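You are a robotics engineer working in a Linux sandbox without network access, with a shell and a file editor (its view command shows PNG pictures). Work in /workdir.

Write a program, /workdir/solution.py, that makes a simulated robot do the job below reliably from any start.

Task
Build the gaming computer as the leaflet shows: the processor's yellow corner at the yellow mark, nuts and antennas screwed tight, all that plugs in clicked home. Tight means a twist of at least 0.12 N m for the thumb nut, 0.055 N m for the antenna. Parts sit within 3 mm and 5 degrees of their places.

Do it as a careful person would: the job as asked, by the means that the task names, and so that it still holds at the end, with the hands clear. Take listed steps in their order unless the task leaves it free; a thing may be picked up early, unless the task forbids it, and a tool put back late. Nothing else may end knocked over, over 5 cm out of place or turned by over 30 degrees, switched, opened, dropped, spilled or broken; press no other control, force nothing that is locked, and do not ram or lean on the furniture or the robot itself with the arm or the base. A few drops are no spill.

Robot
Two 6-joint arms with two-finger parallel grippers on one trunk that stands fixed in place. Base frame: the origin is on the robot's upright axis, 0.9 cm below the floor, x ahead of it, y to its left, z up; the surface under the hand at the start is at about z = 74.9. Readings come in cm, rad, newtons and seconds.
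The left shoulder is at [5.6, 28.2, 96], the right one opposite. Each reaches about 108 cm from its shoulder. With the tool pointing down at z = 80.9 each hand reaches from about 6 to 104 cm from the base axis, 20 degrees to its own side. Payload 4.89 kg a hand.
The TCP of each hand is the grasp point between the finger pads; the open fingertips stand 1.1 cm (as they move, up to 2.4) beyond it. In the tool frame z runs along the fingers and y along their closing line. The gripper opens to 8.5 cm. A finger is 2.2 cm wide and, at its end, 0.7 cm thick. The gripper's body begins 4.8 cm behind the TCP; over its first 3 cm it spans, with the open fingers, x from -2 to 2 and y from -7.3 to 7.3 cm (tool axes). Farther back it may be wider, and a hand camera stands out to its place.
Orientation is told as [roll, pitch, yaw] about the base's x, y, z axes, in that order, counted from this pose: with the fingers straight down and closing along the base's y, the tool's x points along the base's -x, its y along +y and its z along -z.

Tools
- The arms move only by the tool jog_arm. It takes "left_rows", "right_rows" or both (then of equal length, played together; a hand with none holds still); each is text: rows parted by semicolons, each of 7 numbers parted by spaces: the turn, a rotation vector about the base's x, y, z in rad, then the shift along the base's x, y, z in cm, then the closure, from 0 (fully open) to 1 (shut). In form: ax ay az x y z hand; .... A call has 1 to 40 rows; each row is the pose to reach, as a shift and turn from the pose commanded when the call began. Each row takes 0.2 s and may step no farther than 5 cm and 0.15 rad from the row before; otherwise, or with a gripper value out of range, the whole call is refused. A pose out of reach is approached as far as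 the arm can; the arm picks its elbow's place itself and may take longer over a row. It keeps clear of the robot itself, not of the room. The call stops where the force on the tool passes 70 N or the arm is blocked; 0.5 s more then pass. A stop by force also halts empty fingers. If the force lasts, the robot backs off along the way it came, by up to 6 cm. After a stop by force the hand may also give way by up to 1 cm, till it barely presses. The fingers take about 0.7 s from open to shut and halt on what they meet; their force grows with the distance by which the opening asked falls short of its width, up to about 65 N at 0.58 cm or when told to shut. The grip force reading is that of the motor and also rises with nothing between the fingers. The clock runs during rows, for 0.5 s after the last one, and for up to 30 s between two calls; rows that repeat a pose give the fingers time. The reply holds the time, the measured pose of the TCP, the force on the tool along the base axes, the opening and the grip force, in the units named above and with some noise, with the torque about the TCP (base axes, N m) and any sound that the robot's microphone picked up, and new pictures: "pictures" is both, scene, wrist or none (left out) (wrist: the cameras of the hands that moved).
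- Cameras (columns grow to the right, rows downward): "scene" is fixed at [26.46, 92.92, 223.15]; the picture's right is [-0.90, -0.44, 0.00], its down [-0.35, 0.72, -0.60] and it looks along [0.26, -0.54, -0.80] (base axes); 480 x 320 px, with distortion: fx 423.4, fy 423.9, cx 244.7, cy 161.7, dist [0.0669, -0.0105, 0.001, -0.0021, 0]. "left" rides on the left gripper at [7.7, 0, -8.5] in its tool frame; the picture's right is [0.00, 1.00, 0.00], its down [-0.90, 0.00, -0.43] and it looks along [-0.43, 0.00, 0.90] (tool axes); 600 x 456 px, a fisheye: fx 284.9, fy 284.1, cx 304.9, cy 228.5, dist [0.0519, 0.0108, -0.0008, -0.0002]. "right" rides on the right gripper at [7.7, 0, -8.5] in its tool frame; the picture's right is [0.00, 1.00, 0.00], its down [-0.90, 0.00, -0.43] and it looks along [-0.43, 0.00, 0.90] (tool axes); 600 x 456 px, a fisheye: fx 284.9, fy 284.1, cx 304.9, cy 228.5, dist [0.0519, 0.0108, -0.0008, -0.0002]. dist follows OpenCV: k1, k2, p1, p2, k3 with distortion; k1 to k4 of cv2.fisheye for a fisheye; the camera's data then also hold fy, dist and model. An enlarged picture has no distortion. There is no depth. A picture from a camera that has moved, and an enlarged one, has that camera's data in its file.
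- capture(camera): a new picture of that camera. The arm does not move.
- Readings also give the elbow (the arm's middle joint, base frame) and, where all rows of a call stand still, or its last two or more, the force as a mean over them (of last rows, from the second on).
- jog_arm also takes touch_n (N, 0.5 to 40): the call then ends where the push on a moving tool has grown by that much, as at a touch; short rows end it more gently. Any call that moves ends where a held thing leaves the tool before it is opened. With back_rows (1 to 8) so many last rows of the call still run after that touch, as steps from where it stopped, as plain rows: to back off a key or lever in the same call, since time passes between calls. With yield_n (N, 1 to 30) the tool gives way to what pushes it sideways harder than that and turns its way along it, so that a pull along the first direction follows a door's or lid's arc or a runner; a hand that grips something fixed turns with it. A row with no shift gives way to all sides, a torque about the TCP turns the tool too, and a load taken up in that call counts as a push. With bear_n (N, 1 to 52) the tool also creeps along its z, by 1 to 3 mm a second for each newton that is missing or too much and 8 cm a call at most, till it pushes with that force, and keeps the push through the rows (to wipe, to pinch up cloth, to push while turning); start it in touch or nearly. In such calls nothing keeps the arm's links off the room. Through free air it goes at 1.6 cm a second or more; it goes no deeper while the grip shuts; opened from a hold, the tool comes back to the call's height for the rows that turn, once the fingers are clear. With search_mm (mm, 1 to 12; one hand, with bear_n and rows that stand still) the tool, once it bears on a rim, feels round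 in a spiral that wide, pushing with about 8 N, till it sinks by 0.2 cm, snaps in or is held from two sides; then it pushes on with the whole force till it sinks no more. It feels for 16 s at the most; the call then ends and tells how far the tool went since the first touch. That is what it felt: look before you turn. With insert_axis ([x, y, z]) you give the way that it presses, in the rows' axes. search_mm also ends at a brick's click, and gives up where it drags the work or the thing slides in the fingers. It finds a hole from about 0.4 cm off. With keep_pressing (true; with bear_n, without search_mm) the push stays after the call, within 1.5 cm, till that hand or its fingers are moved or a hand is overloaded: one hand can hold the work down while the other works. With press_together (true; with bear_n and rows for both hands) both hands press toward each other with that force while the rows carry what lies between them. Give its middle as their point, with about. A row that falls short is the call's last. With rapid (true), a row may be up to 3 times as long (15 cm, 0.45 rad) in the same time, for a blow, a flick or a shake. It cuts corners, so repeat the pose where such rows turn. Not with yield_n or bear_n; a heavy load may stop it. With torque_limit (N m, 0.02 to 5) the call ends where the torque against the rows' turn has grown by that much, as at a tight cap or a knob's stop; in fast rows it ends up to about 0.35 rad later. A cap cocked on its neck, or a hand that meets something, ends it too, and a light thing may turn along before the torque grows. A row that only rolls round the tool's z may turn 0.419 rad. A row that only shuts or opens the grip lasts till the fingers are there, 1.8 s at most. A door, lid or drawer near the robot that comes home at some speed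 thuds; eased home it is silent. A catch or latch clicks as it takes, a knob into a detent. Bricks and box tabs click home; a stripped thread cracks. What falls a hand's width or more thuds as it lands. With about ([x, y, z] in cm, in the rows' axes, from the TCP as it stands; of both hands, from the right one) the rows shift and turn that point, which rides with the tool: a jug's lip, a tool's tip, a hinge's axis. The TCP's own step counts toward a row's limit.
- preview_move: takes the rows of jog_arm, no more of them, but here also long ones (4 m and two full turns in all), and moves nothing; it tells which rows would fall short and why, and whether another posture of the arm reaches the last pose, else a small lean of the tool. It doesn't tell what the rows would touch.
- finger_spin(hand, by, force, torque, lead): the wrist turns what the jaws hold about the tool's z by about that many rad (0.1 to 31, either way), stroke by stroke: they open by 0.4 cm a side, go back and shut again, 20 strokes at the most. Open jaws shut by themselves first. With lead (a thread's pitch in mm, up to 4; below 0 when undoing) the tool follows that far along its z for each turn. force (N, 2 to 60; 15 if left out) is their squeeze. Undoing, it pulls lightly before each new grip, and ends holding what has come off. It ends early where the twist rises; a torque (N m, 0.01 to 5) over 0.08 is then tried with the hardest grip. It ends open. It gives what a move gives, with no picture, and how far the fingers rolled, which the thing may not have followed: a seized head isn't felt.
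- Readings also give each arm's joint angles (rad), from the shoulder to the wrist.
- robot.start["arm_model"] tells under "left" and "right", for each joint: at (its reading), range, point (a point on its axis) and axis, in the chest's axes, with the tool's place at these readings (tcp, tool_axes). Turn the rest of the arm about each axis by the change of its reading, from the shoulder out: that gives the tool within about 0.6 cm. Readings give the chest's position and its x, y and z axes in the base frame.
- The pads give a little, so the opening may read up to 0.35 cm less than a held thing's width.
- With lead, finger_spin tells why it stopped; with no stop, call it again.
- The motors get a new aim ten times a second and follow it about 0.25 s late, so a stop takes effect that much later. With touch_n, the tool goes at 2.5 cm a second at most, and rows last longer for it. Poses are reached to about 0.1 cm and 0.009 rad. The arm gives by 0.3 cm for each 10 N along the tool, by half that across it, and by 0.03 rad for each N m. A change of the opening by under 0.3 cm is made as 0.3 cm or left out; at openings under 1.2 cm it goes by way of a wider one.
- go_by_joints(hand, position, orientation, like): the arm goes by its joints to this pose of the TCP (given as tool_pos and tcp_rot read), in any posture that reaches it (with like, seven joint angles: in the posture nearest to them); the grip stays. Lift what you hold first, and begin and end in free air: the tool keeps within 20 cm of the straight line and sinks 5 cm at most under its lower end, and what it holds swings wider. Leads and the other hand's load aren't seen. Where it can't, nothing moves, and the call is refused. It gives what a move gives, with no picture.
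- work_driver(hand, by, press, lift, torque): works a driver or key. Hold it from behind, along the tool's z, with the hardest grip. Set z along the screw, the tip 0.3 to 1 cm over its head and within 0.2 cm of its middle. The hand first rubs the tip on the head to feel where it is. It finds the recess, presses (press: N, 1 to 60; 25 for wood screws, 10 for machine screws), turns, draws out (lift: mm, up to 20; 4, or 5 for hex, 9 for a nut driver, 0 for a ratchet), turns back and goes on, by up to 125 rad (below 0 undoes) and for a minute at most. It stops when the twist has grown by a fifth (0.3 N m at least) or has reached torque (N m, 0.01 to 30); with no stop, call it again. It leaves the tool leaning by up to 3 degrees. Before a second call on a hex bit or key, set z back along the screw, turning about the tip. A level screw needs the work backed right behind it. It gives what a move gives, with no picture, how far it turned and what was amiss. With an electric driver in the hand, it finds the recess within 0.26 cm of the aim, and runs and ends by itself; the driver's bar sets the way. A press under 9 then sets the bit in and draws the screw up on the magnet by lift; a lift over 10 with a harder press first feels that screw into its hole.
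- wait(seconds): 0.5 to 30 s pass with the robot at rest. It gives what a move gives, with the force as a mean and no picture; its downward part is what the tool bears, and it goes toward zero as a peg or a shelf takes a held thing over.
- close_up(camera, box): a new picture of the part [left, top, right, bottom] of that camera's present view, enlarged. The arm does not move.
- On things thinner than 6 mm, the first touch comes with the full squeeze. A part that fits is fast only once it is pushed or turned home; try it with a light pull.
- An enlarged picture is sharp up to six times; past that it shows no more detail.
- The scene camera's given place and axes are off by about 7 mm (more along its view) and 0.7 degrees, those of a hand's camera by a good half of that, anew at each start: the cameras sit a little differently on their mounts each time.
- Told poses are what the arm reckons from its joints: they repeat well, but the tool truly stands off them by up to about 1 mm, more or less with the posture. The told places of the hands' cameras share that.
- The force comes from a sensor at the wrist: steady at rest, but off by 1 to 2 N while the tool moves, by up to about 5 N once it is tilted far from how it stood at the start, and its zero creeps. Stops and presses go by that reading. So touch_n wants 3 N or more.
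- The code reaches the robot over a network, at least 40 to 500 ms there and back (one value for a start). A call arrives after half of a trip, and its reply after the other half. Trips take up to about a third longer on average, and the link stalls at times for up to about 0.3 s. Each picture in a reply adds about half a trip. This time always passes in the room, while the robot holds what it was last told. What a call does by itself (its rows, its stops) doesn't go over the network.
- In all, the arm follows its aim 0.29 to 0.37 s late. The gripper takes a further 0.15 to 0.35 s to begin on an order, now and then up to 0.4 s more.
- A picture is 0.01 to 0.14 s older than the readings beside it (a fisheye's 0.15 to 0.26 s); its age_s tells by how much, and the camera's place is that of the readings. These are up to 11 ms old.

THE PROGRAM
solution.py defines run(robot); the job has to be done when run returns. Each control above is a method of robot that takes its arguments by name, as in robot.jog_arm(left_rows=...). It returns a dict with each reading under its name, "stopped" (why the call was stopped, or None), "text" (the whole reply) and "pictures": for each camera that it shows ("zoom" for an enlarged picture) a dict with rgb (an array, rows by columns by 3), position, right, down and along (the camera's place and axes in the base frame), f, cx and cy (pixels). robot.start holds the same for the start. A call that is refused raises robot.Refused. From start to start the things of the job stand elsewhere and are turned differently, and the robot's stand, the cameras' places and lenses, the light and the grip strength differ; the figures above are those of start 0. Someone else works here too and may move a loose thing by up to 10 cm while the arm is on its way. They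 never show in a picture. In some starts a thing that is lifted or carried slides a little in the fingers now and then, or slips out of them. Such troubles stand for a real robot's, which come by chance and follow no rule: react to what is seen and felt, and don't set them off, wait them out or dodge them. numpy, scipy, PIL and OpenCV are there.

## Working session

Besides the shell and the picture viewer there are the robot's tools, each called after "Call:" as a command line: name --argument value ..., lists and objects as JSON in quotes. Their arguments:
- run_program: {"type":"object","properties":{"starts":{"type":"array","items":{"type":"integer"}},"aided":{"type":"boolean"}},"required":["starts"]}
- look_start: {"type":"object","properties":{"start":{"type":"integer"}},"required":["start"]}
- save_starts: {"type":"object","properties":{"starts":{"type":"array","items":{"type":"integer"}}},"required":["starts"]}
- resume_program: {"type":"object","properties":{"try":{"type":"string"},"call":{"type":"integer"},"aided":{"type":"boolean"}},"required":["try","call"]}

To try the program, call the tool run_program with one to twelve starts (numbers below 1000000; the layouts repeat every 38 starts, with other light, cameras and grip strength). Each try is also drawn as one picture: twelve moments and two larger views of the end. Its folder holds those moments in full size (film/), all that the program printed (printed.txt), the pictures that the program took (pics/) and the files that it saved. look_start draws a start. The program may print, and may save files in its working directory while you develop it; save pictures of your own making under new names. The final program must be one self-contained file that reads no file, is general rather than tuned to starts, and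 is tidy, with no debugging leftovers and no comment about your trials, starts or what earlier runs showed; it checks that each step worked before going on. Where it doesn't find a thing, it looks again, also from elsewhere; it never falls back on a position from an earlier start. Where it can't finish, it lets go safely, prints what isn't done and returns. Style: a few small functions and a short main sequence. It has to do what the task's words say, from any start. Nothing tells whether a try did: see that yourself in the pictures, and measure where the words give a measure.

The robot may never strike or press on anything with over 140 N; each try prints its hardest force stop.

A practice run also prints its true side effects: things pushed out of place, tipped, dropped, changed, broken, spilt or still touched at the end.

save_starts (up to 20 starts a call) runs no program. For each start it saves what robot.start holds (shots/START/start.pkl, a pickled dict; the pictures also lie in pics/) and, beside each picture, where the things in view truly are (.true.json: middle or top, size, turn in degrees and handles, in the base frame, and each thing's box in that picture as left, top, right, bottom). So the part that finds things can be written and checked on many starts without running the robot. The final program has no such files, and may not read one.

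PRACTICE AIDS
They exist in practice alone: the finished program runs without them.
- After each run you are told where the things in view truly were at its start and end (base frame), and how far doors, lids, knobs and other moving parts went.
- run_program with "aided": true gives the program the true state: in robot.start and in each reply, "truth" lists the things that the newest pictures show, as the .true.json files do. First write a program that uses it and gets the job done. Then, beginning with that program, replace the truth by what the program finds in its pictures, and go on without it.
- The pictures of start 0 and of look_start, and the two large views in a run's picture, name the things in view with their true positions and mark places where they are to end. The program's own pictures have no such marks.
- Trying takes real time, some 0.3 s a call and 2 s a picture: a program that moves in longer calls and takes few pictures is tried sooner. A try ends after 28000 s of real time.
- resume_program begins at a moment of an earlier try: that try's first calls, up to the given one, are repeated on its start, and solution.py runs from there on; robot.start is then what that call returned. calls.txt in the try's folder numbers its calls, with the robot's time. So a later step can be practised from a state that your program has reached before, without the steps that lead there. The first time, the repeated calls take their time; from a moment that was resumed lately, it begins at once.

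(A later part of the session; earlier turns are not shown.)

Call:
run_program --starts '[0,5,18,3,19,1]' --aided true

```text
start 0: the program ran to its end; ended at 61 s after 24 calls; force stops 0; side effects: none; picture: runs/016_start0/film.png
truly, at the start (base frame, cm): computer frame middle [77.7, 2.2, 77.2], turned -90.0 degrees; processor middle [71.6, 38.6, 76.4], turned -93.0 degrees; cooler middle [75.4, 27.0, 77.0], turned -92.0 degrees; thumb nut middle [77.4, 40.4, 77.5], turned -93.0 degrees; cooler fan middle [88.0, 29.7, 76.1], turned -92.0 degrees; antenna middle [90.3, 39.9, 79.6], turned -93.0 degrees; thumb nut middle [77.2, 35.9, 77.5], turned -93.0 degrees; cooler fan middle [87.7, 22.9, 76.1], turned -92.0 degrees; antenna middle [90.2, 35.4, 79.6], turned -93.0 degrees; small heat sink middle [83.8, 37.8, 76.1], turned -93.0 degrees; memory stick middle [76.6, -19.7, 77.3], turned -88.0 degrees; memory stick middle [76.7, -23.6, 77.3], turned -88.0 degrees; power module middle [71.0, -35.4, 77.0], turned -88.0 degrees; sound card middle [74.8, -35.3, 77.8], turned -88.0 degrees; graphics card middle [95.2, -20.1, 78.5], turned -104.0 degrees; purple drive middle [78.8, -34.7, 80.3], turned -88.0 degrees
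truly, at the end (base frame, cm): computer frame middle [77.7, 2.2, 77.2], turned -90.0 degrees; processor middle [71.6, 38.6, 76.4], turned -93.0 degrees; cooler middle [75.4, 27.0, 77.0], turned -92.0 degrees; thumb nut middle [77.4, 40.4, 77.5], turned -93.0 degrees; cooler fan middle [88.0, 29.7, 76.1], turned -92.0 degrees; antenna middle [90.3, 39.9, 79.6], turned -93.0 degrees; thumb nut middle [77.2, 35.9, 77.5], turned -93.0 degrees; cooler fan middle [87.7, 22.9, 76.1], turned -92.0 degrees; antenna middle [90.2, 35.4, 79.6], turned -93.0 degrees; small heat sink middle [83.8, 37.8, 76.1], turned -93.0 degrees; memory stick middle [76.6, -19.7, 77.3], turned -88.0 degrees; memory stick middle [76.7, -23.6, 77.3], turned -88.0 degrees; power module middle [71.0, -35.4, 77.0], turned -88.0 degrees; sound card middle [74.8, -35.3, 77.8], turned -88.0 degrees; graphics card middle [95.2, -20.1, 78.5], turned -104.0 degrees; purple drive middle [78.8, -34.7, 80.3], turned -88.0 degrees
^^^^^^^^^^^^^^^^^^^^^^^^^^^^^^^^^^^^^^^^^^^^^^^^^
  File "solution.py", line 842, in fit
    rows = [(sighting[0], *edge_rows(*sighting, T, variants[:, n]))
                           ~~~~~~~~~^^^^^^^^^^^^^^^^^^^^^^^^^^^^^^
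  File "solution.py", line 803, in edge_rows
    return view.pixels(rounded_off(edges[seen], shape.radii[seen], facing.all(1))), tangents, slopes, doubt
                       ~~~~~~~~~~~^^^^^^^^^^^^^^^^^^^^^^^^^^^^^^^^^^^^^^^^^^^^^^^
  File "solution.py", line 788, in rounded_off
    outward = np.where(creases[:, None], unit(corner), aside * np.sign(dot(aside, corner))[:, None])
ValueError: operands could not be broadcast together with shapes (2527,1) (2336,3) (2336,3)

start 5: the program ran to its end; ended at 54 s after 24 calls; force stops 0; side effects: none; picture: runs/016_start5/film.png
truly, at the start (base frame, cm): computer frame middle [81.8, 3.2, 75.3], turned 177.0 degrees; processor middle [71.9, 46.4, 74.5], turned -93.0 degrees; cooler middle [75.5, 34.7, 75.2], turned -93.0 degrees; thumb nut middle [77.7, 48.0, 75.6], turned -93.0 degrees; cooler fan middle [88.1, 37.2, 74.2], turned -93.0 degrees; antenna middle [90.6, 47.3, 77.8], turned -93.0 degrees; thumb nut middle [77.5, 43.5, 75.6], turned -93.0 degrees; cooler fan middle [87.7, 30.5, 74.2], turned -93.0 degrees; antenna middle [90.4, 42.8, 77.8], turned -93.0 degrees; small heat sink middle [84.1, 45.4, 74.2], turned -93.0 degrees; memory stick middle [80.0, -15.8, 75.4], turned -89.0 degrees; memory stick middle [80.1, -19.8, 75.4], turned -89.0 degrees; power module middle [74.4, -31.6, 75.2], turned -89.0 degrees; sound card middle [78.2, -31.5, 76.0], turned -89.0 degrees; graphics card middle [93.8, -22.6, 76.9], turned -89.0 degrees; purple drive middle [82.2, -30.9, 78.4], turned -89.0 degrees
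truly, at the end (base frame, cm): computer frame middle [81.8, 3.2, 75.3], turned 177.0 degrees; processor middle [71.9, 46.4, 74.5], turned -93.0 degrees; cooler middle [75.5, 34.7, 75.2], turned -93.0 degrees; thumb nut middle [77.7, 48.0, 75.6], turned -93.0 degrees; cooler fan middle [88.1, 37.2, 74.2], turned -93.0 degrees; antenna middle [90.6, 47.3, 77.8], turned -93.0 degrees; thumb nut middle [77.5, 43.5, 75.6], turned -93.0 degrees; cooler fan middle [87.7, 30.5, 74.2], turned -93.0 degrees; antenna middle [90.4, 42.8, 77.8], turned -93.0 degrees; small heat sink middle [84.1, 45.4, 74.2], turned -93.0 degrees; memory stick middle [80.0, -15.8, 75.4], turned -89.0 degrees; memory stick middle [80.1, -19.8, 75.4], turned -89.0 degrees; power module middle [74.4, -31.6, 75.2], turned -89.0 degrees; sound card middle [78.2, -31.5, 76.0], turned -89.0 degrees; graphics card middle [93.8, -22.6, 76.9], turned -89.0 degrees; purple drive middle [82.2, -30.9, 78.4], turned -89.0 degrees
^^^^^^^^^^^^^^^^^^^^^^^^^^^^^^^^^^^^^^^^^^^^^^^^^
  File "solution.py", line 842, in fit
    rows = [(sighting[0], *edge_rows(*sighting, T, variants[:, n]))
                           ~~~~~~~~~^^^^^^^^^^^^^^^^^^^^^^^^^^^^^^
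  File "solution.py", line 803, in edge_rows
    return view.pixels(rounded_off(edges[seen], shape.radii[seen], facing.all(1))), tangents, slopes, doubt
                       ~~~~~~~~~~~^^^^^^^^^^^^^^^^^^^^^^^^^^^^^^^^^^^^^^^^^^^^^^^
  File "solution.py", line 788, in rounded_off
    outward = np.where(creases[:, None], unit(corner), aside * np.sign(dot(aside, corner))[:, None])
ValueError: operands could not be broadcast together with shapes (2629,1) (2390,3) (2390,3)

start 18: the program ran to its end; ended at 54 s after 24 calls; force stops 0; side effects: none; picture: runs/016_start18/film.png
truly, at the start (base frame, cm): computer frame middle [84.1, 1.2, 76.1], turned -141.0 degrees; processor middle [75.0, 39.7, 75.2], turned -88.0 degrees; cooler middle [79.9, 28.1, 75.9], turned -88.0 degrees; thumb nut middle [80.8, 42.0, 76.4], turned -88.0 degrees; cooler fan middle [92.6, 32.0, 74.9], turned -88.0 degrees; antenna middle [94.2, 42.6, 78.6], turned -88.0 degrees; thumb nut middle [81.0, 37.4, 76.4], turned -88.0 degrees; cooler fan middle [92.9, 25.0, 74.9], turned -88.0 degrees; antenna middle [94.4, 38.0, 78.6], turned -88.0 degrees; small heat sink middle [87.6, 40.0, 74.9], turned -88.0 degrees; memory stick middle [82.5, -23.2, 76.2], turned -88.0 degrees; memory stick middle [82.7, -27.3, 76.2], turned -88.0 degrees; power module middle [77.0, -39.5, 75.9], turned -88.0 degrees; sound card middle [80.9, -39.4, 76.8], turned -88.0 degrees; graphics card middle [96.9, -30.0, 77.7], turned -88.0 degrees; purple drive middle [85.0, -38.7, 79.3], turned -88.0 degrees
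truly, at the end (base frame, cm): computer frame middle [84.1, 1.2, 76.1], turned -141.0 degrees; processor middle [75.0, 39.7, 75.2], turned -88.0 degrees; cooler middle [79.9, 28.1, 75.9], turned -88.0 degrees; thumb nut middle [80.8, 42.0, 76.4], turned -88.0 degrees; cooler fan middle [92.6, 32.0, 74.9], turned -88.0 degrees; antenna middle [94.2, 42.6, 78.6], turned -88.0 degrees; thumb nut middle [81.0, 37.4, 76.4], turned -88.0 degrees; cooler fan middle [92.9, 25.0, 74.9], turned -88.0 degrees; antenna middle [94.4, 38.0, 78.6], turned -88.0 degrees; small heat sink middle [87.6, 40.0, 74.9], turned -88.0 degrees; memory stick middle [82.5, -23.2, 76.2], turned -88.0 degrees; memory stick middle [82.7, -27.3, 76.2], turned -88.0 degrees; power module middle [77.0, -39.5, 75.9], turned -88.0 degrees; sound card middle [80.9, -39.4, 76.8], turned -88.0 degrees; graphics card middle [96.9, -30.0, 77.7], turned -88.0 degrees; purple drive middle [85.0, -38.7, 79.3], turned -88.0 degrees
^^^^^^^^^^^^^^^^^^^^^^^^^^^^^^^^^^^^^^^^^^^^^^^^^
  File "solution.py", line 842, in fit
    rows = [(sighting[0], *edge_rows(*sighting, T, variants[:, n]))
                           ~~~~~~~~~^^^^^^^^^^^^^^^^^^^^^^^^^^^^^^
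  File "solution.py", line 803, in edge_rows
    return view.pixels(rounded_off(edges[seen], shape.radii[seen], facing.all(1))), tangents, slopes, doubt
                       ~~~~~~~~~~~^^^^^^^^^^^^^^^^^^^^^^^^^^^^^^^^^^^^^^^^^^^^^^^
  File "solution.py", line 788, in rounded_off
    outward = np.where(creases[:, None], unit(corner), aside * np.sign(dot(aside, corner))[:, None])
ValueError: operands could not be broadcast together with shapes (2693,1) (2455,3) (2455,3)

start 3: the program ran to its end; ended at 67 s after 24 calls; force stops 0; side effects: none; picture: runs/016_start3/film.png
truly, at the start (base frame, cm): computer frame middle [78.2, 1.3, 75.8], turned 6.0 degrees; processor middle [71.6, 39.0, 74.9], turned -92.0 degrees; cooler middle [75.5, 27.5, 75.6], turned -92.0 degrees; thumb nut middle [77.4, 40.7, 76.0], turned -92.0 degrees; cooler fan middle [87.8, 30.3, 74.6], turned -92.0 degrees; antenna middle [90.2, 40.3, 78.2], turned -92.0 degrees; thumb nut middle [77.2, 36.3, 76.0], turned -92.0 degrees; cooler fan middle [87.6, 23.7, 74.6], turned -92.0 degrees; antenna middle [90.0, 35.9, 78.2], turned -92.0 degrees; small heat sink middle [83.7, 38.4, 74.6], turned -92.0 degrees; memory stick middle [74.8, -24.0, 75.8], turned -91.0 degrees; memory stick middle [74.8, -28.0, 75.8], turned -91.0 degrees; power module middle [68.7, -39.4, 75.6], turned -91.0 degrees; sound card middle [72.4, -39.5, 76.4], turned -91.0 degrees; graphics card middle [96.4, -30.9, 74.6], turned 94.0 degrees; purple drive middle [76.4, -39.0, 78.8], turned -91.0 degrees
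truly, at the end (base frame, cm): computer frame middle [78.2, 1.3, 75.8], turned 6.0 degrees; processor middle [71.6, 39.0, 74.9], turned -92.0 degrees; cooler middle [75.5, 27.5, 75.6], turned -92.0 degrees; thumb nut middle [77.4, 40.7, 76.0], turned -92.0 degrees; cooler fan middle [87.8, 30.3, 74.6], turned -92.0 degrees; antenna middle [90.2, 40.3, 78.2], turned -92.0 degrees; thumb nut middle [77.2, 36.3, 76.0], turned -92.0 degrees; cooler fan middle [87.6, 23.7, 74.6], turned -92.0 degrees; antenna middle [90.0, 35.9, 78.2], turned -92.0 degrees; small heat sink middle [83.7, 38.4, 74.6], turned -92.0 degrees; memory stick middle [74.8, -24.0, 75.8], turned -91.0 degrees; memory stick middle [74.8, -28.0, 75.8], turned -91.0 degrees; power module middle [68.7, -39.4, 75.6], turned -91.0 degrees; sound card middle [72.4, -39.5, 76.4], turned -91.0 degrees; graphics card middle [96.4, -30.9, 74.6], turned 94.0 degrees; purple drive middle [76.4, -39.0, 78.8], turned -91.0 degrees
^^^^^^^^^^^^^^^^^^^^^^^^^^^^^^^^^^^^^^^^^^^^^^^^^
  File "solution.py", line 842, in fit
    rows = [(sighting[0], *edge_rows(*sighting, T, variants[:, n]))
                           ~~~~~~~~~^^^^^^^^^^^^^^^^^^^^^^^^^^^^^^
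  File "solution.py", line 803, in edge_rows
    return view.pixels(rounded_off(edges[seen], shape.radii[seen], facing.all(1))), tangents, slopes, doubt
                       ~~~~~~~~~~~^^^^^^^^^^^^^^^^^^^^^^^^^^^^^^^^^^^^^^^^^^^^^^^
  File "solution.py", line 788, in rounded_off
    outward = np.where(creases[:, None], unit(corner), aside * np.sign(dot(aside, corner))[:, None])
ValueError: operands could not be broadcast together with shapes (2644,1) (2389,3) (2389,3)

start 19: the program ran to its end; ended at 55 s after 24 calls; force stops 0; side effects: none; picture: runs/016_start19/film.png
truly, at the start (base frame, cm): computer frame middle [82.1, 9.8, 76.4], turned 24.0 degrees; processor middle [68.9, 46.1, 75.6], turned -87.0 degrees; cooler middle [73.5, 35.7, 76.2], turned -87.0 degrees; thumb nut middle [74.2, 48.3, 76.7], turned -87.0 degrees; cooler fan middle [85.0, 39.4, 75.3], turned -87.0 degrees; antenna middle [86.3, 49.1, 78.7], turned -87.0 degrees; thumb nut middle [74.4, 44.1, 76.7], turned -87.0 degrees; cooler fan middle [85.4, 33.1, 75.3], turned -87.0 degrees; antenna middle [86.5, 44.9, 78.7], turned -87.0 degrees; small heat sink middle [80.4, 46.6, 75.3], turned -87.0 degrees; memory stick middle [81.8, -11.7, 76.5], turned -82.0 degrees; memory stick middle [82.4, -15.4, 76.5], turned -82.0 degrees; power module middle [78.4, -27.0, 76.2], turned -82.0 degrees; sound card middle [81.9, -26.5, 77.0], turned -82.0 degrees; graphics card middle [104.7, -20.0, 75.3], turned 87.0 degrees; purple drive middle [85.5, -25.5, 79.3], turned -82.0 degrees
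truly, at the end (base frame, cm): computer frame middle [82.1, 9.8, 76.4], turned 24.0 degrees; processor middle [68.9, 46.1, 75.6], turned -87.0 degrees; cooler middle [73.5, 35.7, 76.2], turned -87.0 degrees; thumb nut middle [74.2, 48.3, 76.7], turned -87.0 degrees; cooler fan middle [85.0, 39.4, 75.3], turned -87.0 degrees; antenna middle [86.3, 49.1, 78.7], turned -87.0 degrees; thumb nut middle [74.4, 44.1, 76.7], turned -87.0 degrees; cooler fan middle [85.4, 33.1, 75.3], turned -87.0 degrees; antenna middle [86.5, 44.9, 78.7], turned -87.0 degrees; small heat sink middle [80.4, 46.6, 75.3], turned -87.0 degrees; memory stick middle [81.8, -11.7, 76.5], turned -82.0 degrees; memory stick middle [82.4, -15.4, 76.5], turned -82.0 degrees; power module middle [78.4, -27.0, 76.2], turned -82.0 degrees; sound card middle [81.9, -26.5, 77.0], turned -82.0 degrees; graphics card middle [104.7, -20.0, 75.3], turned 87.0 degrees; purple drive middle [85.5, -25.5, 79.3], turned -82.0 degrees
^^^^^^^^^^^^^^^^^^^^^^^^^^^^^^^^^^^^^^^^^^^^^^^^^
  File "solution.py", line 842, in fit
    rows = [(sighting[0], *edge_rows(*sighting, T, variants[:, n]))
                           ~~~~~~~~~^^^^^^^^^^^^^^^^^^^^^^^^^^^^^^
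  File "solution.py", line 803, in edge_rows
    return view.pixels(rounded_off(edges[seen], shape.radii[seen], facing.all(1))), tangents, slopes, doubt
                       ~~~~~~~~~~~^^^^^^^^^^^^^^^^^^^^^^^^^^^^^^^^^^^^^^^^^^^^^^^
  File "solution.py", line 788, in rounded_off
    outward = np.where(creases[:, None], unit(corner), aside * np.sign(dot(aside, corner))[:, None])
ValueError: operands could not be broadcast together with shapes (2612,1) (2412,3) (2412,3)

start 1: the program ran to its end; ended at 56 s after 24 calls; force stops 0; side effects: none; picture: runs/016_start1/film.png
truly, at the start (base frame, cm): computer frame middle [84.4, 2.6, 76.6], turned -77.0 degrees; processor middle [70.9, 39.2, 75.8], turned -81.0 degrees; cooler middle [76.8, 28.7, 76.5], turned -81.0 degrees; thumb nut middle [76.2, 42.0, 76.9], turned -81.0 degrees; cooler fan middle [88.4, 33.8, 75.5], turned -81.0 degrees; antenna middle [88.8, 43.9, 79.0], turned -81.0 degrees; thumb nut middle [76.9, 37.6, 76.9], turned -81.0 degrees; cooler fan middle [89.4, 27.2, 75.5], turned -81.0 degrees; antenna middle [89.4, 39.6, 79.0], turned -81.0 degrees; small heat sink middle [82.8, 40.8, 75.5], turned -81.0 degrees; memory stick middle [84.3, -21.0, 76.7], turned -82.0 degrees; memory stick middle [84.9, -24.9, 76.7], turned -82.0 degrees; power module middle [80.6, -37.0, 76.5], turned -82.0 degrees; sound card middle [84.3, -36.5, 77.2], turned -82.0 degrees; graphics card middle [101.8, -25.6, 76.7], turned -82.0 degrees; purple drive middle [88.1, -35.5, 79.6], turned -82.0 degrees
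truly, at the end (base frame, cm): computer frame middle [84.4, 2.6, 76.6], turned -77.0 degrees; processor middle [70.9, 39.2, 75.8], turned -81.0 degrees; cooler middle [76.8, 28.7, 76.5], turned -81.0 degrees; thumb nut middle [76.2, 42.0, 76.9], turned -81.0 degrees; cooler fan middle [88.4, 33.8, 75.5], turned -81.0 degrees; antenna middle [88.8, 43.9, 79.0], turned -81.0 degrees; thumb nut middle [76.9, 37.6, 76.9], turned -81.0 degrees; cooler fan middle [89.4, 27.2, 75.5], turned -81.0 degrees; antenna middle [89.4, 39.6, 79.0], turned -81.0 degrees; small heat sink middle [82.8, 40.8, 75.5], turned -81.0 degrees; memory stick middle [84.3, -21.0, 76.7], turned -82.0 degrees; memory stick middle [84.9, -24.9, 76.7], turned -82.0 degrees; power module middle [80.6, -37.0, 76.5], turned -82.0 degrees; sound card middle [84.3, -36.5, 77.2], turned -82.0 degrees; graphics card middle [101.8, -25.6, 76.7], turned -82.0 degrees; purple drive middle [88.1, -35.5, 79.6], turned -82.0 degrees
^^^^^^^^^^^^^^^^^^^^^^^^^^^^^^^^^^^^^^^^^^^^^^^^^
  File "solution.py", line 842, in fit
    rows = [(sighting[0], *edge_rows(*sighting, T, variants[:, n]))
                           ~~~~~~~~~^^^^^^^^^^^^^^^^^^^^^^^^^^^^^^
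  File "solution.py", line 803, in edge_rows
    return view.pixels(rounded_off(edges[seen], shape.radii[seen], facing.all(1))), tangents, slopes, doubt
                       ~~~~~~~~~~~^^^^^^^^^^^^^^^^^^^^^^^^^^^^^^^^^^^^^^^^^^^^^^^
  File "solution.py", line 788, in rounded_off
    outward = np.where(creases[:, None], unit(corner), aside * np.sign(dot(aside, corner))[:, None])
ValueError: operands could not be broadcast together with shapes (2635,1) (2396,3) (2396,3)
```

```bash
cd /workdir && wc -l src/* dev/*.py && cat src/a_geom.py src/b_shapes.py
```

```text
   132 src/a_geom.py
   232 src/b_shapes.py
   144 src/c_arm.py
    34 src/d_world.py
    96 src/e_plan.py
   222 src/f_vision.py
   113 src/g_bench.py
   130 src/h_survey.py
   147 src/h_track.py
   190 src/i_moves.py
   219 src/j_skills.py
    56 src/k_main.py
    23 dev/a1.py
    21 dev/a2.py
    35 dev/ba.py
    47 dev/ba2.py
     9 dev/blob.py
    11 dev/brief.py
     5 dev/build.py
    12 dev/cal.py
    27 dev/cal2.py
    13 dev/cal3.py
    14 dev/card.py
    30 dev/card2.py
    29 dev/ds.py
     2 dev/ed.py
    83 dev/fitlib.py
    35 dev/layout.py
  1715 dev/lib.py
    53 dev/lib0.py
    16 dev/m1.py
    19 dev/m2.py
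    22 dev/m3.py
    16 dev/m4.py
     8 dev/m5.py
    50 dev/m6.py
    10 dev/mont.py
    10 dev/pads.py
    25 dev/pads2.py
    35 dev/sim.py
    13 dev/stitch.py
    16 dev/t.py
    10 dev/tab.py
    12 dev/tab2.py
    34 dev/vt.py
    21 dev/x_cal.py
    12 dev/x_crack.py
   105 dev/x_dbg.py
    21 dev/x_drag.py
    27 dev/x_mech.py
    14 dev/x_survey.py
  4375 total
"""Builds the gaming computer of the leaflet with two arms and their hand cameras.

Every thing is a model of boxes and rods. The hand cameras fit these models to their pictures, a planner picks
an arm and a grip that is free of collisions at both ends, and each part is checked once it is in its seat.
Lengths are in cm, angles in rad; poses are 4 x 4 matrices in the base frame.
"""
import functools
import itertools
from dataclasses import dataclass, replace

import cv2
import numpy as np
from scipy.optimize import least_squares
from scipy.spatial import ConvexHull
from scipy.spatial.transform import Rotation

X, Y, Z = np.eye(3)
NOTHING = np.zeros((0, 4, 3))
RANDOM = np.random.default_rng(0)


class Trouble(Exception):
    """A step did not work."""


# ---------------------------------------------------------------------------------------------------- geometry

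def pose(shift=(0, 0, 0), turn=(0, 0, 0)):
    """Poses from shifts and rotation vectors."""
    shift, turn = np.broadcast_arrays(np.asarray(shift, float), np.asarray(turn, float))
    T = np.tile(np.eye(4), shift.shape[:-1] + (1, 1))
    T[..., :3, :3] = Rotation.from_rotvec(turn.reshape(-1, 3).copy()).as_matrix().reshape(shift.shape + (3,))
    T[..., :3, 3] = shift
    return T


def from_axes(x, y, z, origin=(0, 0, 0)):
    u, _, v = np.linalg.svd(np.c_[x, y, z])
    T = np.eye(4)
    T[:3, :3], T[:3, 3] = u @ v, origin
    return T


def yawed(angles):
    return pose(turn=np.multiply.outer(angles, Z))


def scaling(factor):
    return np.diag([factor, factor, factor, 1.0])


def inv(T):
    return np.linalg.inv(T)


def apply(T, points):
    return np.asarray(points, float) @ T[:3, :3].T + T[:3, 3]


def carry(T, rows):
    """Moves items that consist of a point followed by vectors, by one pose or by many."""
    moved = rows @ np.swapaxes(T[..., None, :3, :3], -1, -2)
    moved[..., 0, :] += T[..., None, :3, 3]
    return moved


def about(point, change):
    """The motion that shifts by change[:3] and turns by change[3:] about a point."""
    return pose(point + change[..., :3], change[..., 3:6]) @ pose(-point)


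def rotvec(T):
    return Rotation.from_matrix(T[..., :3, :3]).as_rotvec()


def norm(v):
    return np.sqrt(dot(v, v))


def dot(a, b):
    return np.einsum("...i,...i", a, b)


def unit(v):
    return v / (norm(v)[..., None] + 1e-12)


def gap(A, B):
    """How far apart two poses are: the distance and the angle."""
    return norm(A[..., :3, 3] - B[..., :3, 3]), norm(rotvec(inv(A) @ B))


def corners(solids):
    signs = np.array([(1, *s) for s in itertools.product((-1, 1), repeat=3)])
    return (signs @ solids).reshape(solids.shape[:-3] + (-1, 3))


def clearance(movers, obstacles, enough=1.5):
    """For each set of boxes in movers, its distance from the obstacle boxes (a box: its middle and half axes)."""
    result = np.full(len(movers), float(enough))
    axes, halves = unit(obstacles[:, 1:]), norm(obstacles[:, 1:])
    for first in range(0, len(movers), 200):
        chunk = movers[first:first + 200]
        local = np.tensordot(chunk[:, :, 0], axes, (2, 2)) - dot(obstacles[:, :1], axes)
        rough = norm(np.maximum(abs(local) - halves, 0)) - norm(norm(chunk[:, :, 1:]))[..., None]
        i, j, n = np.nonzero(rough < enough)
        spans, apart = np.concatenate([chunk[i, j, 1:], obstacles[n, 1:]], 1), chunk[i, j, :1] - obstacles[n, :1]
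        near = separation(unit(spans), spans, apart) < enough
        i, spans, apart = i[near], spans[near], apart[near]
        crossed = np.cross(spans[:, :3, None], spans[:, None, 3:]).reshape(-1, 9, 3) + 1e-6 * X
        np.minimum.at(result, first + i, separation(unit(np.concatenate([spans, crossed], 1)), spans, apart))
    return result


def separation(directions, spans, apart):
    return (abs(dot(directions, apart)) - abs(directions @ np.swapaxes(spans, 1, 2)).sum(2)).max(1)


def hidden(points, eye, solids):
    """Which points lie behind one of the boxes, seen from the eye."""
    if not len(points):
        return np.zeros(0, bool)
    sight, offset = unit(points.mean(0) - eye), solids[:, 0] - eye
    solids = solids[norm(np.cross(offset, sight)) < norm(norm(solids[:, 1:])) + norm(np.ptp(points, axis=0))]
    halves = norm(solids[:, 1:])
    axes = unit(solids[:, 1:]) / np.maximum(halves - 0.02, 0.01)[..., None]
    start = np.tensordot(points, axes, (1, 2)) - dot(solids[:, :1], axes)
    way = dot(eye - solids[:, :1], axes) - start + 1e-9
    enter, leave = ((-np.sign(way) - start) / way).max(2), ((np.sign(way) - start) / way).min(2)
    return ((enter < leave) & (leave > 0) & (enter < 0.9)).any(1)


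# ------------------------------------------------------------------------------------------------------ shapes

COLOURS = {"black": (52, 51, 50), "grey": (115, 114, 114), "white": (222, 222, 220), "board": (80, 160, 110),
           "green": (55, 195, 95), "teal": (15, 115, 90), "tray": (90, 120, 165), "blue": (25, 60, 155),
           "purple": (85, 35, 135), "red": (165, 45, 35), "orange": (205, 105, 35), "yellow": (215, 190, 55),
           "gold": (165, 135, 35)}


@dataclass
class Shape:
    """Edge samples (point, direction, two face normals) with their radii, skin samples (point, normal times area)
    with their colours, boxes that hold the thing and boxes that lie within it."""
    edges: np.ndarray
    radii: np.ndarray
    skin: np.ndarray
    colours: np.ndarray
    solids: np.ndarray
    cores: np.ndarray

    def moved(self, T):
        return Shape(carry(T, self.edges), self.radii, carry(T, self.skin), self.colours, carry(T, self.solids),
                     carry(T, self.cores))


def joined(*shapes):
    return Shape(*(np.concatenate(arrays) for arrays in zip(*(vars(shape).values() for shape in shapes))))


def box(x0, x1, y0, y1, z0, z1):
    low, high = np.array([x0, y0, z0]), np.array([x1, y1, z1])
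    return np.vstack([(low + high) / 2, np.diag(abs(high - low) / 2)])


def spread(start, end, step):
    count = max(1, int(norm(end - start) / step))
    return start + np.outer((np.arange(count) + 0.5) / count, end - start)


def prism(outline, z0, z1, colour, core=1.0, radius=0.0):
    """An upright convex prism; with no height, a mark that is printed on a face."""
    low = np.c_[outline, np.full(len(outline), z0)]
    rise, middle, size = (z1 - z0) * Z, low.mean(0), np.ptp(low, axis=0)
    normals = unit(np.cross(np.roll(low, -1, 0) - low, Z))
    step = np.clip(size[:2].min() / 8, 0.6, 1.5)
    edges, skin = [], []
    for p, q, normal, before in zip(low, np.roll(low, -1, 0), normals, np.roll(normals, 1, 0)):
        lines = [(p + rise, q + rise, Z, normal), (p, q, -Z, normal), (p, p + rise, normal, before)]
        for start, end, a, b in lines if z1 > z0 else [(p, q, Z, Z)]:
            edges += [(point, unit(end - start), a, b) for point in spread(start, end, 0.3)]
        wall = [point for foot in spread(p, q, step) for point in spread(foot, foot + rise, step)]
        skin += [(point, normal * norm(q - p) * (z1 - z0) / len(wall)) for point in wall if z1 > z0]
    half = size * core / 2
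    lid = [point for row in spread(middle - half * X, middle + half * X, step)
           for point in spread(row - half * Y, row + half * Y, step)]
    area = size[0] * size[1] * core / len(lid)
    skin += [(point + rise, Z * area) for point in lid] + [(point, -Z * area) for point in lid if z1 > z0]
    solids, cores = (np.array([np.vstack([middle + rise / 2, np.diag(size * share + rise) / 2])])[:int(z1 > z0)]
                     for share in (1, core))
    skin = np.array(skin)[:len(skin) if colour else 0]
    return Shape(np.array(edges), np.full(len(edges), radius), skin, np.full(len(skin), colour, "U8"), solids, cores)


def block(x, y, width, depth, z0, z1, colour=None, radius=0.0):
    outline = [x, y] + np.array([(-1, -1), (1, -1), (1, 1), (-1, 1)]) * [width / 2, depth / 2]
    return prism(outline, z0, z1, colour, radius=radius)


def rod(x, y, diameter, z0, z1, colour=None):
    angles = np.linspace(0, 2 * np.pi, 12 if diameter < 1 else 24, endpoint=False)
    return prism([x, y] + diameter / 2 * np.c_[np.cos(angles), np.sin(angles)], z0, z1, colour, core=0.7)


def socket(x, y, width, depth, z0, z1, colour, wall=0.34):
    """A rim with a chamfered mouth, for a plug of the given width and depth."""
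    return joined(block(x, y, width + 2 * wall, depth + 2 * wall, z0, z1, colour),
                  block(x, y, width + 0.3, depth + 0.3, z1, z1))


def hull(*sides):
    """A box for the jaws to take that has no edges of its own."""
    return Shape(NOTHING, np.zeros(0), NOTHING[:, :2], np.zeros(0, "U8"), box(*sides)[None], NOTHING)


def corner_mark(x, y, z):
    return prism(np.array([(x, y), (x + 0.7, y), (x, y + 0.7)]), z, z, "yellow", core=0.4)


def tray(*fittings):
    rims = [block(*side, 0, 1.0) for s in (-1, 1) for side in ((12.35 * s, 0, 0.5, 25), (0, 13.35 * s, 23, 0.5))]
    return joined(block(0, 0, 24.4, 26.4, 0, 0.4, "tray"), *rims, *fittings)


POWER_BUTTON = hull(13.2, 14.9, 6.7, 8.4, 3.5, 4.3)
FRAME = joined(
    block(0, 0, 32.9, 20.9, 0.8, 1.2, "grey"), block(-5.32, 0, 21.85, 19.6, 1.84, 2, "board"),
    block(-15, 3.2, 1.59, 12.46, 2, 3.6, "white"), block(11.6, 6.2, 8.36, 6.95, 1.2, 3.58, "grey"),
    block(11.6, -4.8, 8.39, 10, 1.2, 1.8, "grey"), socket(9.8, 6.2, 1.2, 0.45, 3.58, 4.43, "black"),
    socket(-7.8, 3.6, 4, 4, 2, 2.53, "white"), socket(-8.5, -5, 3.4, 3.4, 2, 2.27, "grey", 0.21),
    POWER_BUTTON,
    socket(2.2, -5.8, 5, 0.8, 2, 3, "black"), socket(2.6, -8.7, 2.2, 0.16, 2, 2.8, "black"),
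    socket(-8.3, -8.2, 8.4, 0.16, 2, 2.8, "black"), corner_mark(-10.7, 0.7, 2.01),
    *(socket(11.6, y, 7, 0.7, 1.8, 3.61, "black") for y in (-8.2, -4.8, -1.4)),
    *(block(x, 2.6, 0.84, 14, 2, 2.55, "white") for x in (0.8, 3.6)),
    *(rod(x, 3.6, *size, "white") for x in (-12.8, -2.8) for size in ((0.79, 2, 3.02), (0.42, 3.02, 4.55))),
    *(rod(-15, y, 0.43, 3.6, 4.6, "gold") for y in (-2, 8.5)))
LEFT_TRAY = tray(block(-7, -8.8, 2.4, 2.4, 0.4, 1.2, "grey"))
RIGHT_TRAY = tray(
    block(6.5, -10, 6.36, 2.11, 0.4, 1.51, "grey"), block(6.5, -6.2, 3.55, 1.49, 0.4, 1.32, "grey"),
    block(-0.5, -9.5, 2.54, 1.8, 0.4, 1.35, "grey"), block(-2, 10.4, 12.6, 4.3, 0.4, 1.33, "grey"),
    *(block(x, -4, 1.49, 14.6, 0.4, 1.1, "grey") for x in (-9.2, -5.2)),
    *(block(6, y, 8.35, 2.04, 0.4, 2.33, "grey") for y in (-2.2, 1.4, 5)))
STANDING = from_axes(X, Z, -Y)


@dataclass
class Kind:
    """A sort of part, upright with the origin under its middle.

    grips: which of its boxes the jaws take to mount it, along which axis, how deep from its top, and at what cost.
    mouth: how high over home it meets its seat. rests: how high it may stay once it has gone in by a light push.
    turns: in how many ways it fits. torque: the twist that counts as tight.
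    mistaken: the axis of a half turn after which it looks much the same but doesn't fit."""
    shape: Shape
    grips: tuple
    mouth: float
    rests: float
    turns: int = 1
    clicks: bool = True
    torque: float = 0
    mistaken: tuple = (0, 0, 0)


PROCESSOR_MARK = corner_mark(-1.95, -1.95, 0.18)
PROCESSOR = Kind(
    joined(block(0, 0, 3.56, 2.98, 0.17, 0.5, "white", 0.08), block(0, 0, 4, 4, 0, 0.17, "board"), PROCESSOR_MARK),
    ((0, 1, 0.3, 0),), 0.3, 0.25, clicks=False)
COOLER = Kind(
    joined(block(0, 0, 5.5, 11, 0.6, 3.1, "grey"), block(0, 0, 4, 4, 0, 0.6, "orange"),
           block(0, 0, 11.57, 1.55, 0.32, 0.62, "white"), *(rod(x, 0, 0.6, 0.62, 0.62) for x in (-5, 5)),
           *(block(0, y, 4, 0.12, 3.1, 3.1) for y in 0.33 * (np.arange(1, 33) - 16.5)),
           *(block(x, 0, 0.2, 11, 3.1, 3.49, "black") for x in (-2.65, 2.65)),
           *(block(0, y, 5.5, d, 3.1, 3.49, "black") for y, d in ((-5.4, 0.2), (0, 0.4), (5.4, 0.2)))),
    ((0, 0, 1.5, 0),), 1.6, 0.3, turns=2, clicks=False)
NUT = Kind(
    joined(rod(0, 0, 1.88, 3, 4.4, "gold"), rod(0, 0, 1.1, 0, 3, "gold"), rod(0, 0, 0.46, 4.4, 4.4)),
    ((0, 0, 1.2, 0),), 1.2, 0.6, turns=24, clicks=False, torque=0.12)
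FAN = Kind(
    joined(block(0, 0, 5, 5, 0, 1.5, "black"), rod(0, 0, 4.74, 1.5, 1.5, "white")),
    ((0, 0, 0.9, 0), (0, 1, 0.9, 0)), 0.4, 0.3, turns=4, mistaken=(1, 0, 0))
HEAT_SINK = Kind(
    joined(hull(-1.7, 1.7, -1.7, 1.7, 0, 1.5), block(0, 0, 3.4, 3.4, 0, 0.3, "blue"),
           *(block(0, 0.4 * n, 3.37, 0.11, 0.3, 1.5, "blue") for n in range(-4, 5))),
    ((0, 0, 1.0, 0), (0, 1, 1.0, 1)), 0.4, 0.3, turns=2)
MEMORY = Kind(
    joined(block(0, 0, 0.62, 13.25, 0.66, 3.68, "red"), block(0, 0, 0.73, 10, 3.12, 3.9, "white"),
           block(0, -2.81, 0.13, 7.71, 0, 0.66, "yellow"), block(0, 4.01, 0.13, 5.31, 0, 0.66, "yellow")),
    ((0, 0, 1.3, 0),), 0.54, 0.35, mistaken=(0, 0, 1))
SOUND_CARD = Kind(
    joined(block(0, 0, 5.4, 0.15, 0.83, 5, "blue"), block(0, 0, 4.6, 1.04, 0.83, 4.59, "white"),
           block(0, 0, 2.2, 0.16, 0, 0.83, "yellow")),
    ((1, 1, 1.6, 0), (0, 0, 2.2, 1)), 0.79, 0.55, turns=2)
POWER_MODULE = Kind(
    joined(block(0, 0, 5.3, 1.4, 1.08, 3.4, "yellow", 0.12), block(0, 0, 5, 0.8, 0, 1.08, "yellow")),
    ((0, 0, 1.9, 0), (0, 1, 1.9, 0.5)), 0.99, 0.6, turns=2)
GRAPHICS_CARD = Kind(
    joined(hull(-7.5, 7.5, -1.9, 0.39, 0.83, 6.8), hull(-4.2, 4.2, -1.9, 0.39, 0, 6.8),
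           block(0, 0, 15, 0.16, 0.85, 6.8, "board"), block(0, -0.99, 14.45, 1.82, 1, 6.55, "black"),
           block(0, 0.235, 14.4, 0.31, 0.85, 6.6, "white"), block(0, -1, 10, 1.2, 6.55, 6.68, "orange"),
           block(-3.69, 0, 1.02, 0.16, 0, 0.85, "yellow"), block(0.66, 0, 7.08, 0.16, 0, 0.85, "yellow"),
           *(rod(x, 3.78, size, 1.9, 1.9, colour).moved(STANDING)
             for x in (-3.6, 3.6) for size, colour in ((5.04, "grey"), (1.63, "orange")))),
    ((0, 1, 2.4, 0),), 0.79, 0.5)
FLASH_KEY = Kind(
    joined(block(0, 0, 1.8, 0.87, 1.08, 4.95, "green", 0.25), block(0, 0, 1.2, 0.45, 0, 1.08, "yellow")),
    ((0, 0, 2.2, 0), (0, 1, 2.2, 0.5)), 0.87, 0.62, turns=2)
ANTENNA = Kind(
    joined(rod(0, 0, 1.26, 1.13, 8.3, "black"), rod(0, 0, 1.3, 0, 1.13, "gold"), hull(-0.3, 0.3, -0.3, 0.3, 8.3, 8.7)),
    ((0, 0, 2.2, 0),), 1.0, 0.6, turns=24, clicks=False, torque=0.055)


def drive(colour):
    return Kind(block(0, 0, 7, 0.7, 0, 10, colour, 0.1), ((0, 0, 2.6, 0), (0, 1, 2.6, 1)), 1.82, 1.4, turns=2)


# The leaflet's steps in order: name, kind, tray, place in that tray, seat in the frame.
STEPS = (
    ("processor", PROCESSOR, "left", (-7, -8.8, 1.2), (-7.8, 3.6, 2.3)),
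    ("cooler", COOLER, "left", (4.5, -4.5, 0.4), (-7.8, 3.6, 2.8)),
    ("first thumb nut", NUT, "left", (-4.5, -3, 0.4), (-12.8, 3.6, 3.4)),
    ("second thumb nut", NUT, "left", (-9, -3, 0.4), (-2.8, 3.6, 3.4)),
    ("first fan", FAN, "left", (8, 8, 0.4), (-7.8, 6.35, 5.95)),
    ("second fan", FAN, "left", (1.2, 8, 0.4), (-7.8, 0.85, 5.95)),
    ("heat sink", HEAT_SINK, "left", (-6.8, 3.5, 0.4), (-8.5, -5, 2.25)),
    ("first memory stick", MEMORY, "right", (-9.2, -4, 0.45), (0.8, 2.6, 2)),
    ("second memory stick", MEMORY, "right", (-5.2, -4, 0.45), (3.6, 2.6, 2)),
    ("power module", POWER_MODULE, "right", (6.5, -10, 0.45), (2.2, -5.8, 2)),
    ("sound card", SOUND_CARD, "right", (6.5, -6.2, 0.45), (2.6, -8.7, 2)),
    ("graphics card", GRAPHICS_CARD, "right", (-2, 10.4, 0.45), (-8.3, -8.2, 2)),
    ("purple drive", drive("purple"), "right", (6, -2.2, 0.4), (11.6, -1.4, 1.8)),
    ("orange drive", drive("orange"), "right", (6, 1.4, 0.4), (11.6, -8.2, 1.8)),
    ("teal drive", drive("teal"), "right", (6, 5, 0.4), (11.6, -4.8, 1.8)),
    ("flash key", FLASH_KEY, "right", (-0.5, -9.5, 0.45), (9.8, 6.2, 3.6)),
    ("first antenna", ANTENNA, "left", (-4.5, 10, 0.4), (-15, 8.5, 3.6)),
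    ("second antenna", ANTENNA, "left", (-9, 10, 0.4), (-15, -2, 3.6)))


def fingertip(opening):
    """How far the fingertips stand beyond the TCP."""
    return np.sqrt(5.7 ** 2 - (opening / 2 - 0.6) ** 2) - 3.27


def open_pads():
    """The two pads of the open hand as its camera sees them, in tool axes."""
    angles, tip = np.linspace(0, np.pi / 2, 5), fingertip(8.5)
    corner = [0.61, tip - 0.49] + 0.49 * np.c_[np.cos(angles), np.sin(angles)]
    outline = np.vstack([(-1.1, tip - 3.73), (1.1, tip - 3.73), corner, corner[::-1] * [-1, 1]])
    pad = joined(prism(outline, 4.26, 4.41, None, 0.9), prism(outline, 4.41, 4.92, None, 0.9)).moved(STANDING)
    return joined(pad, pad.moved(pose(turn=np.pi * Z)))


def gripper(opening):
    """The boxes of a hand in its tool axes: four for the pads, two for their backs, and then the rest."""
    y, tip = opening / 2, fingertip(opening)
    finger = [(0.7, y, y + 0.75, tip - 3.8, tip), (1.1, y, y + 0.75, tip - 3.8, tip - 0.4),
              (0.75, y + 0.7, y + 1.35, tip - 3.9, tip - 0.65),
              (1.45, y + 0.3, 0.85 * y + 3.8, tip - 5.6, tip - 3.8), (2, y + 0.3, 0.5 * y + 5.3, tip - 7.5, tip - 5.6)]
    body = [(-2, 2, -3.8, 3.8, -8, -4.9), (-2, 2, -7.3, 7.3, -10.8, tip - 7.5), (-5.5, 3.3, -3.8, 3.8, -11.6, -7.9),
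            (6.2, 9.8, -1.6, 1.6, -12, -8.1), (3, 7, -1.6, 1.6, -13.5, -10), (-3.9, 3.9, -3.9, 3.9, -30, -10.3)]
    return np.array([box(-x, x, side * y0, side * y1, z0, z1) for x, y0, y1, z0, z1 in finger for side in (-1, 1)]
                    + [box(*sides) for sides in body])
```

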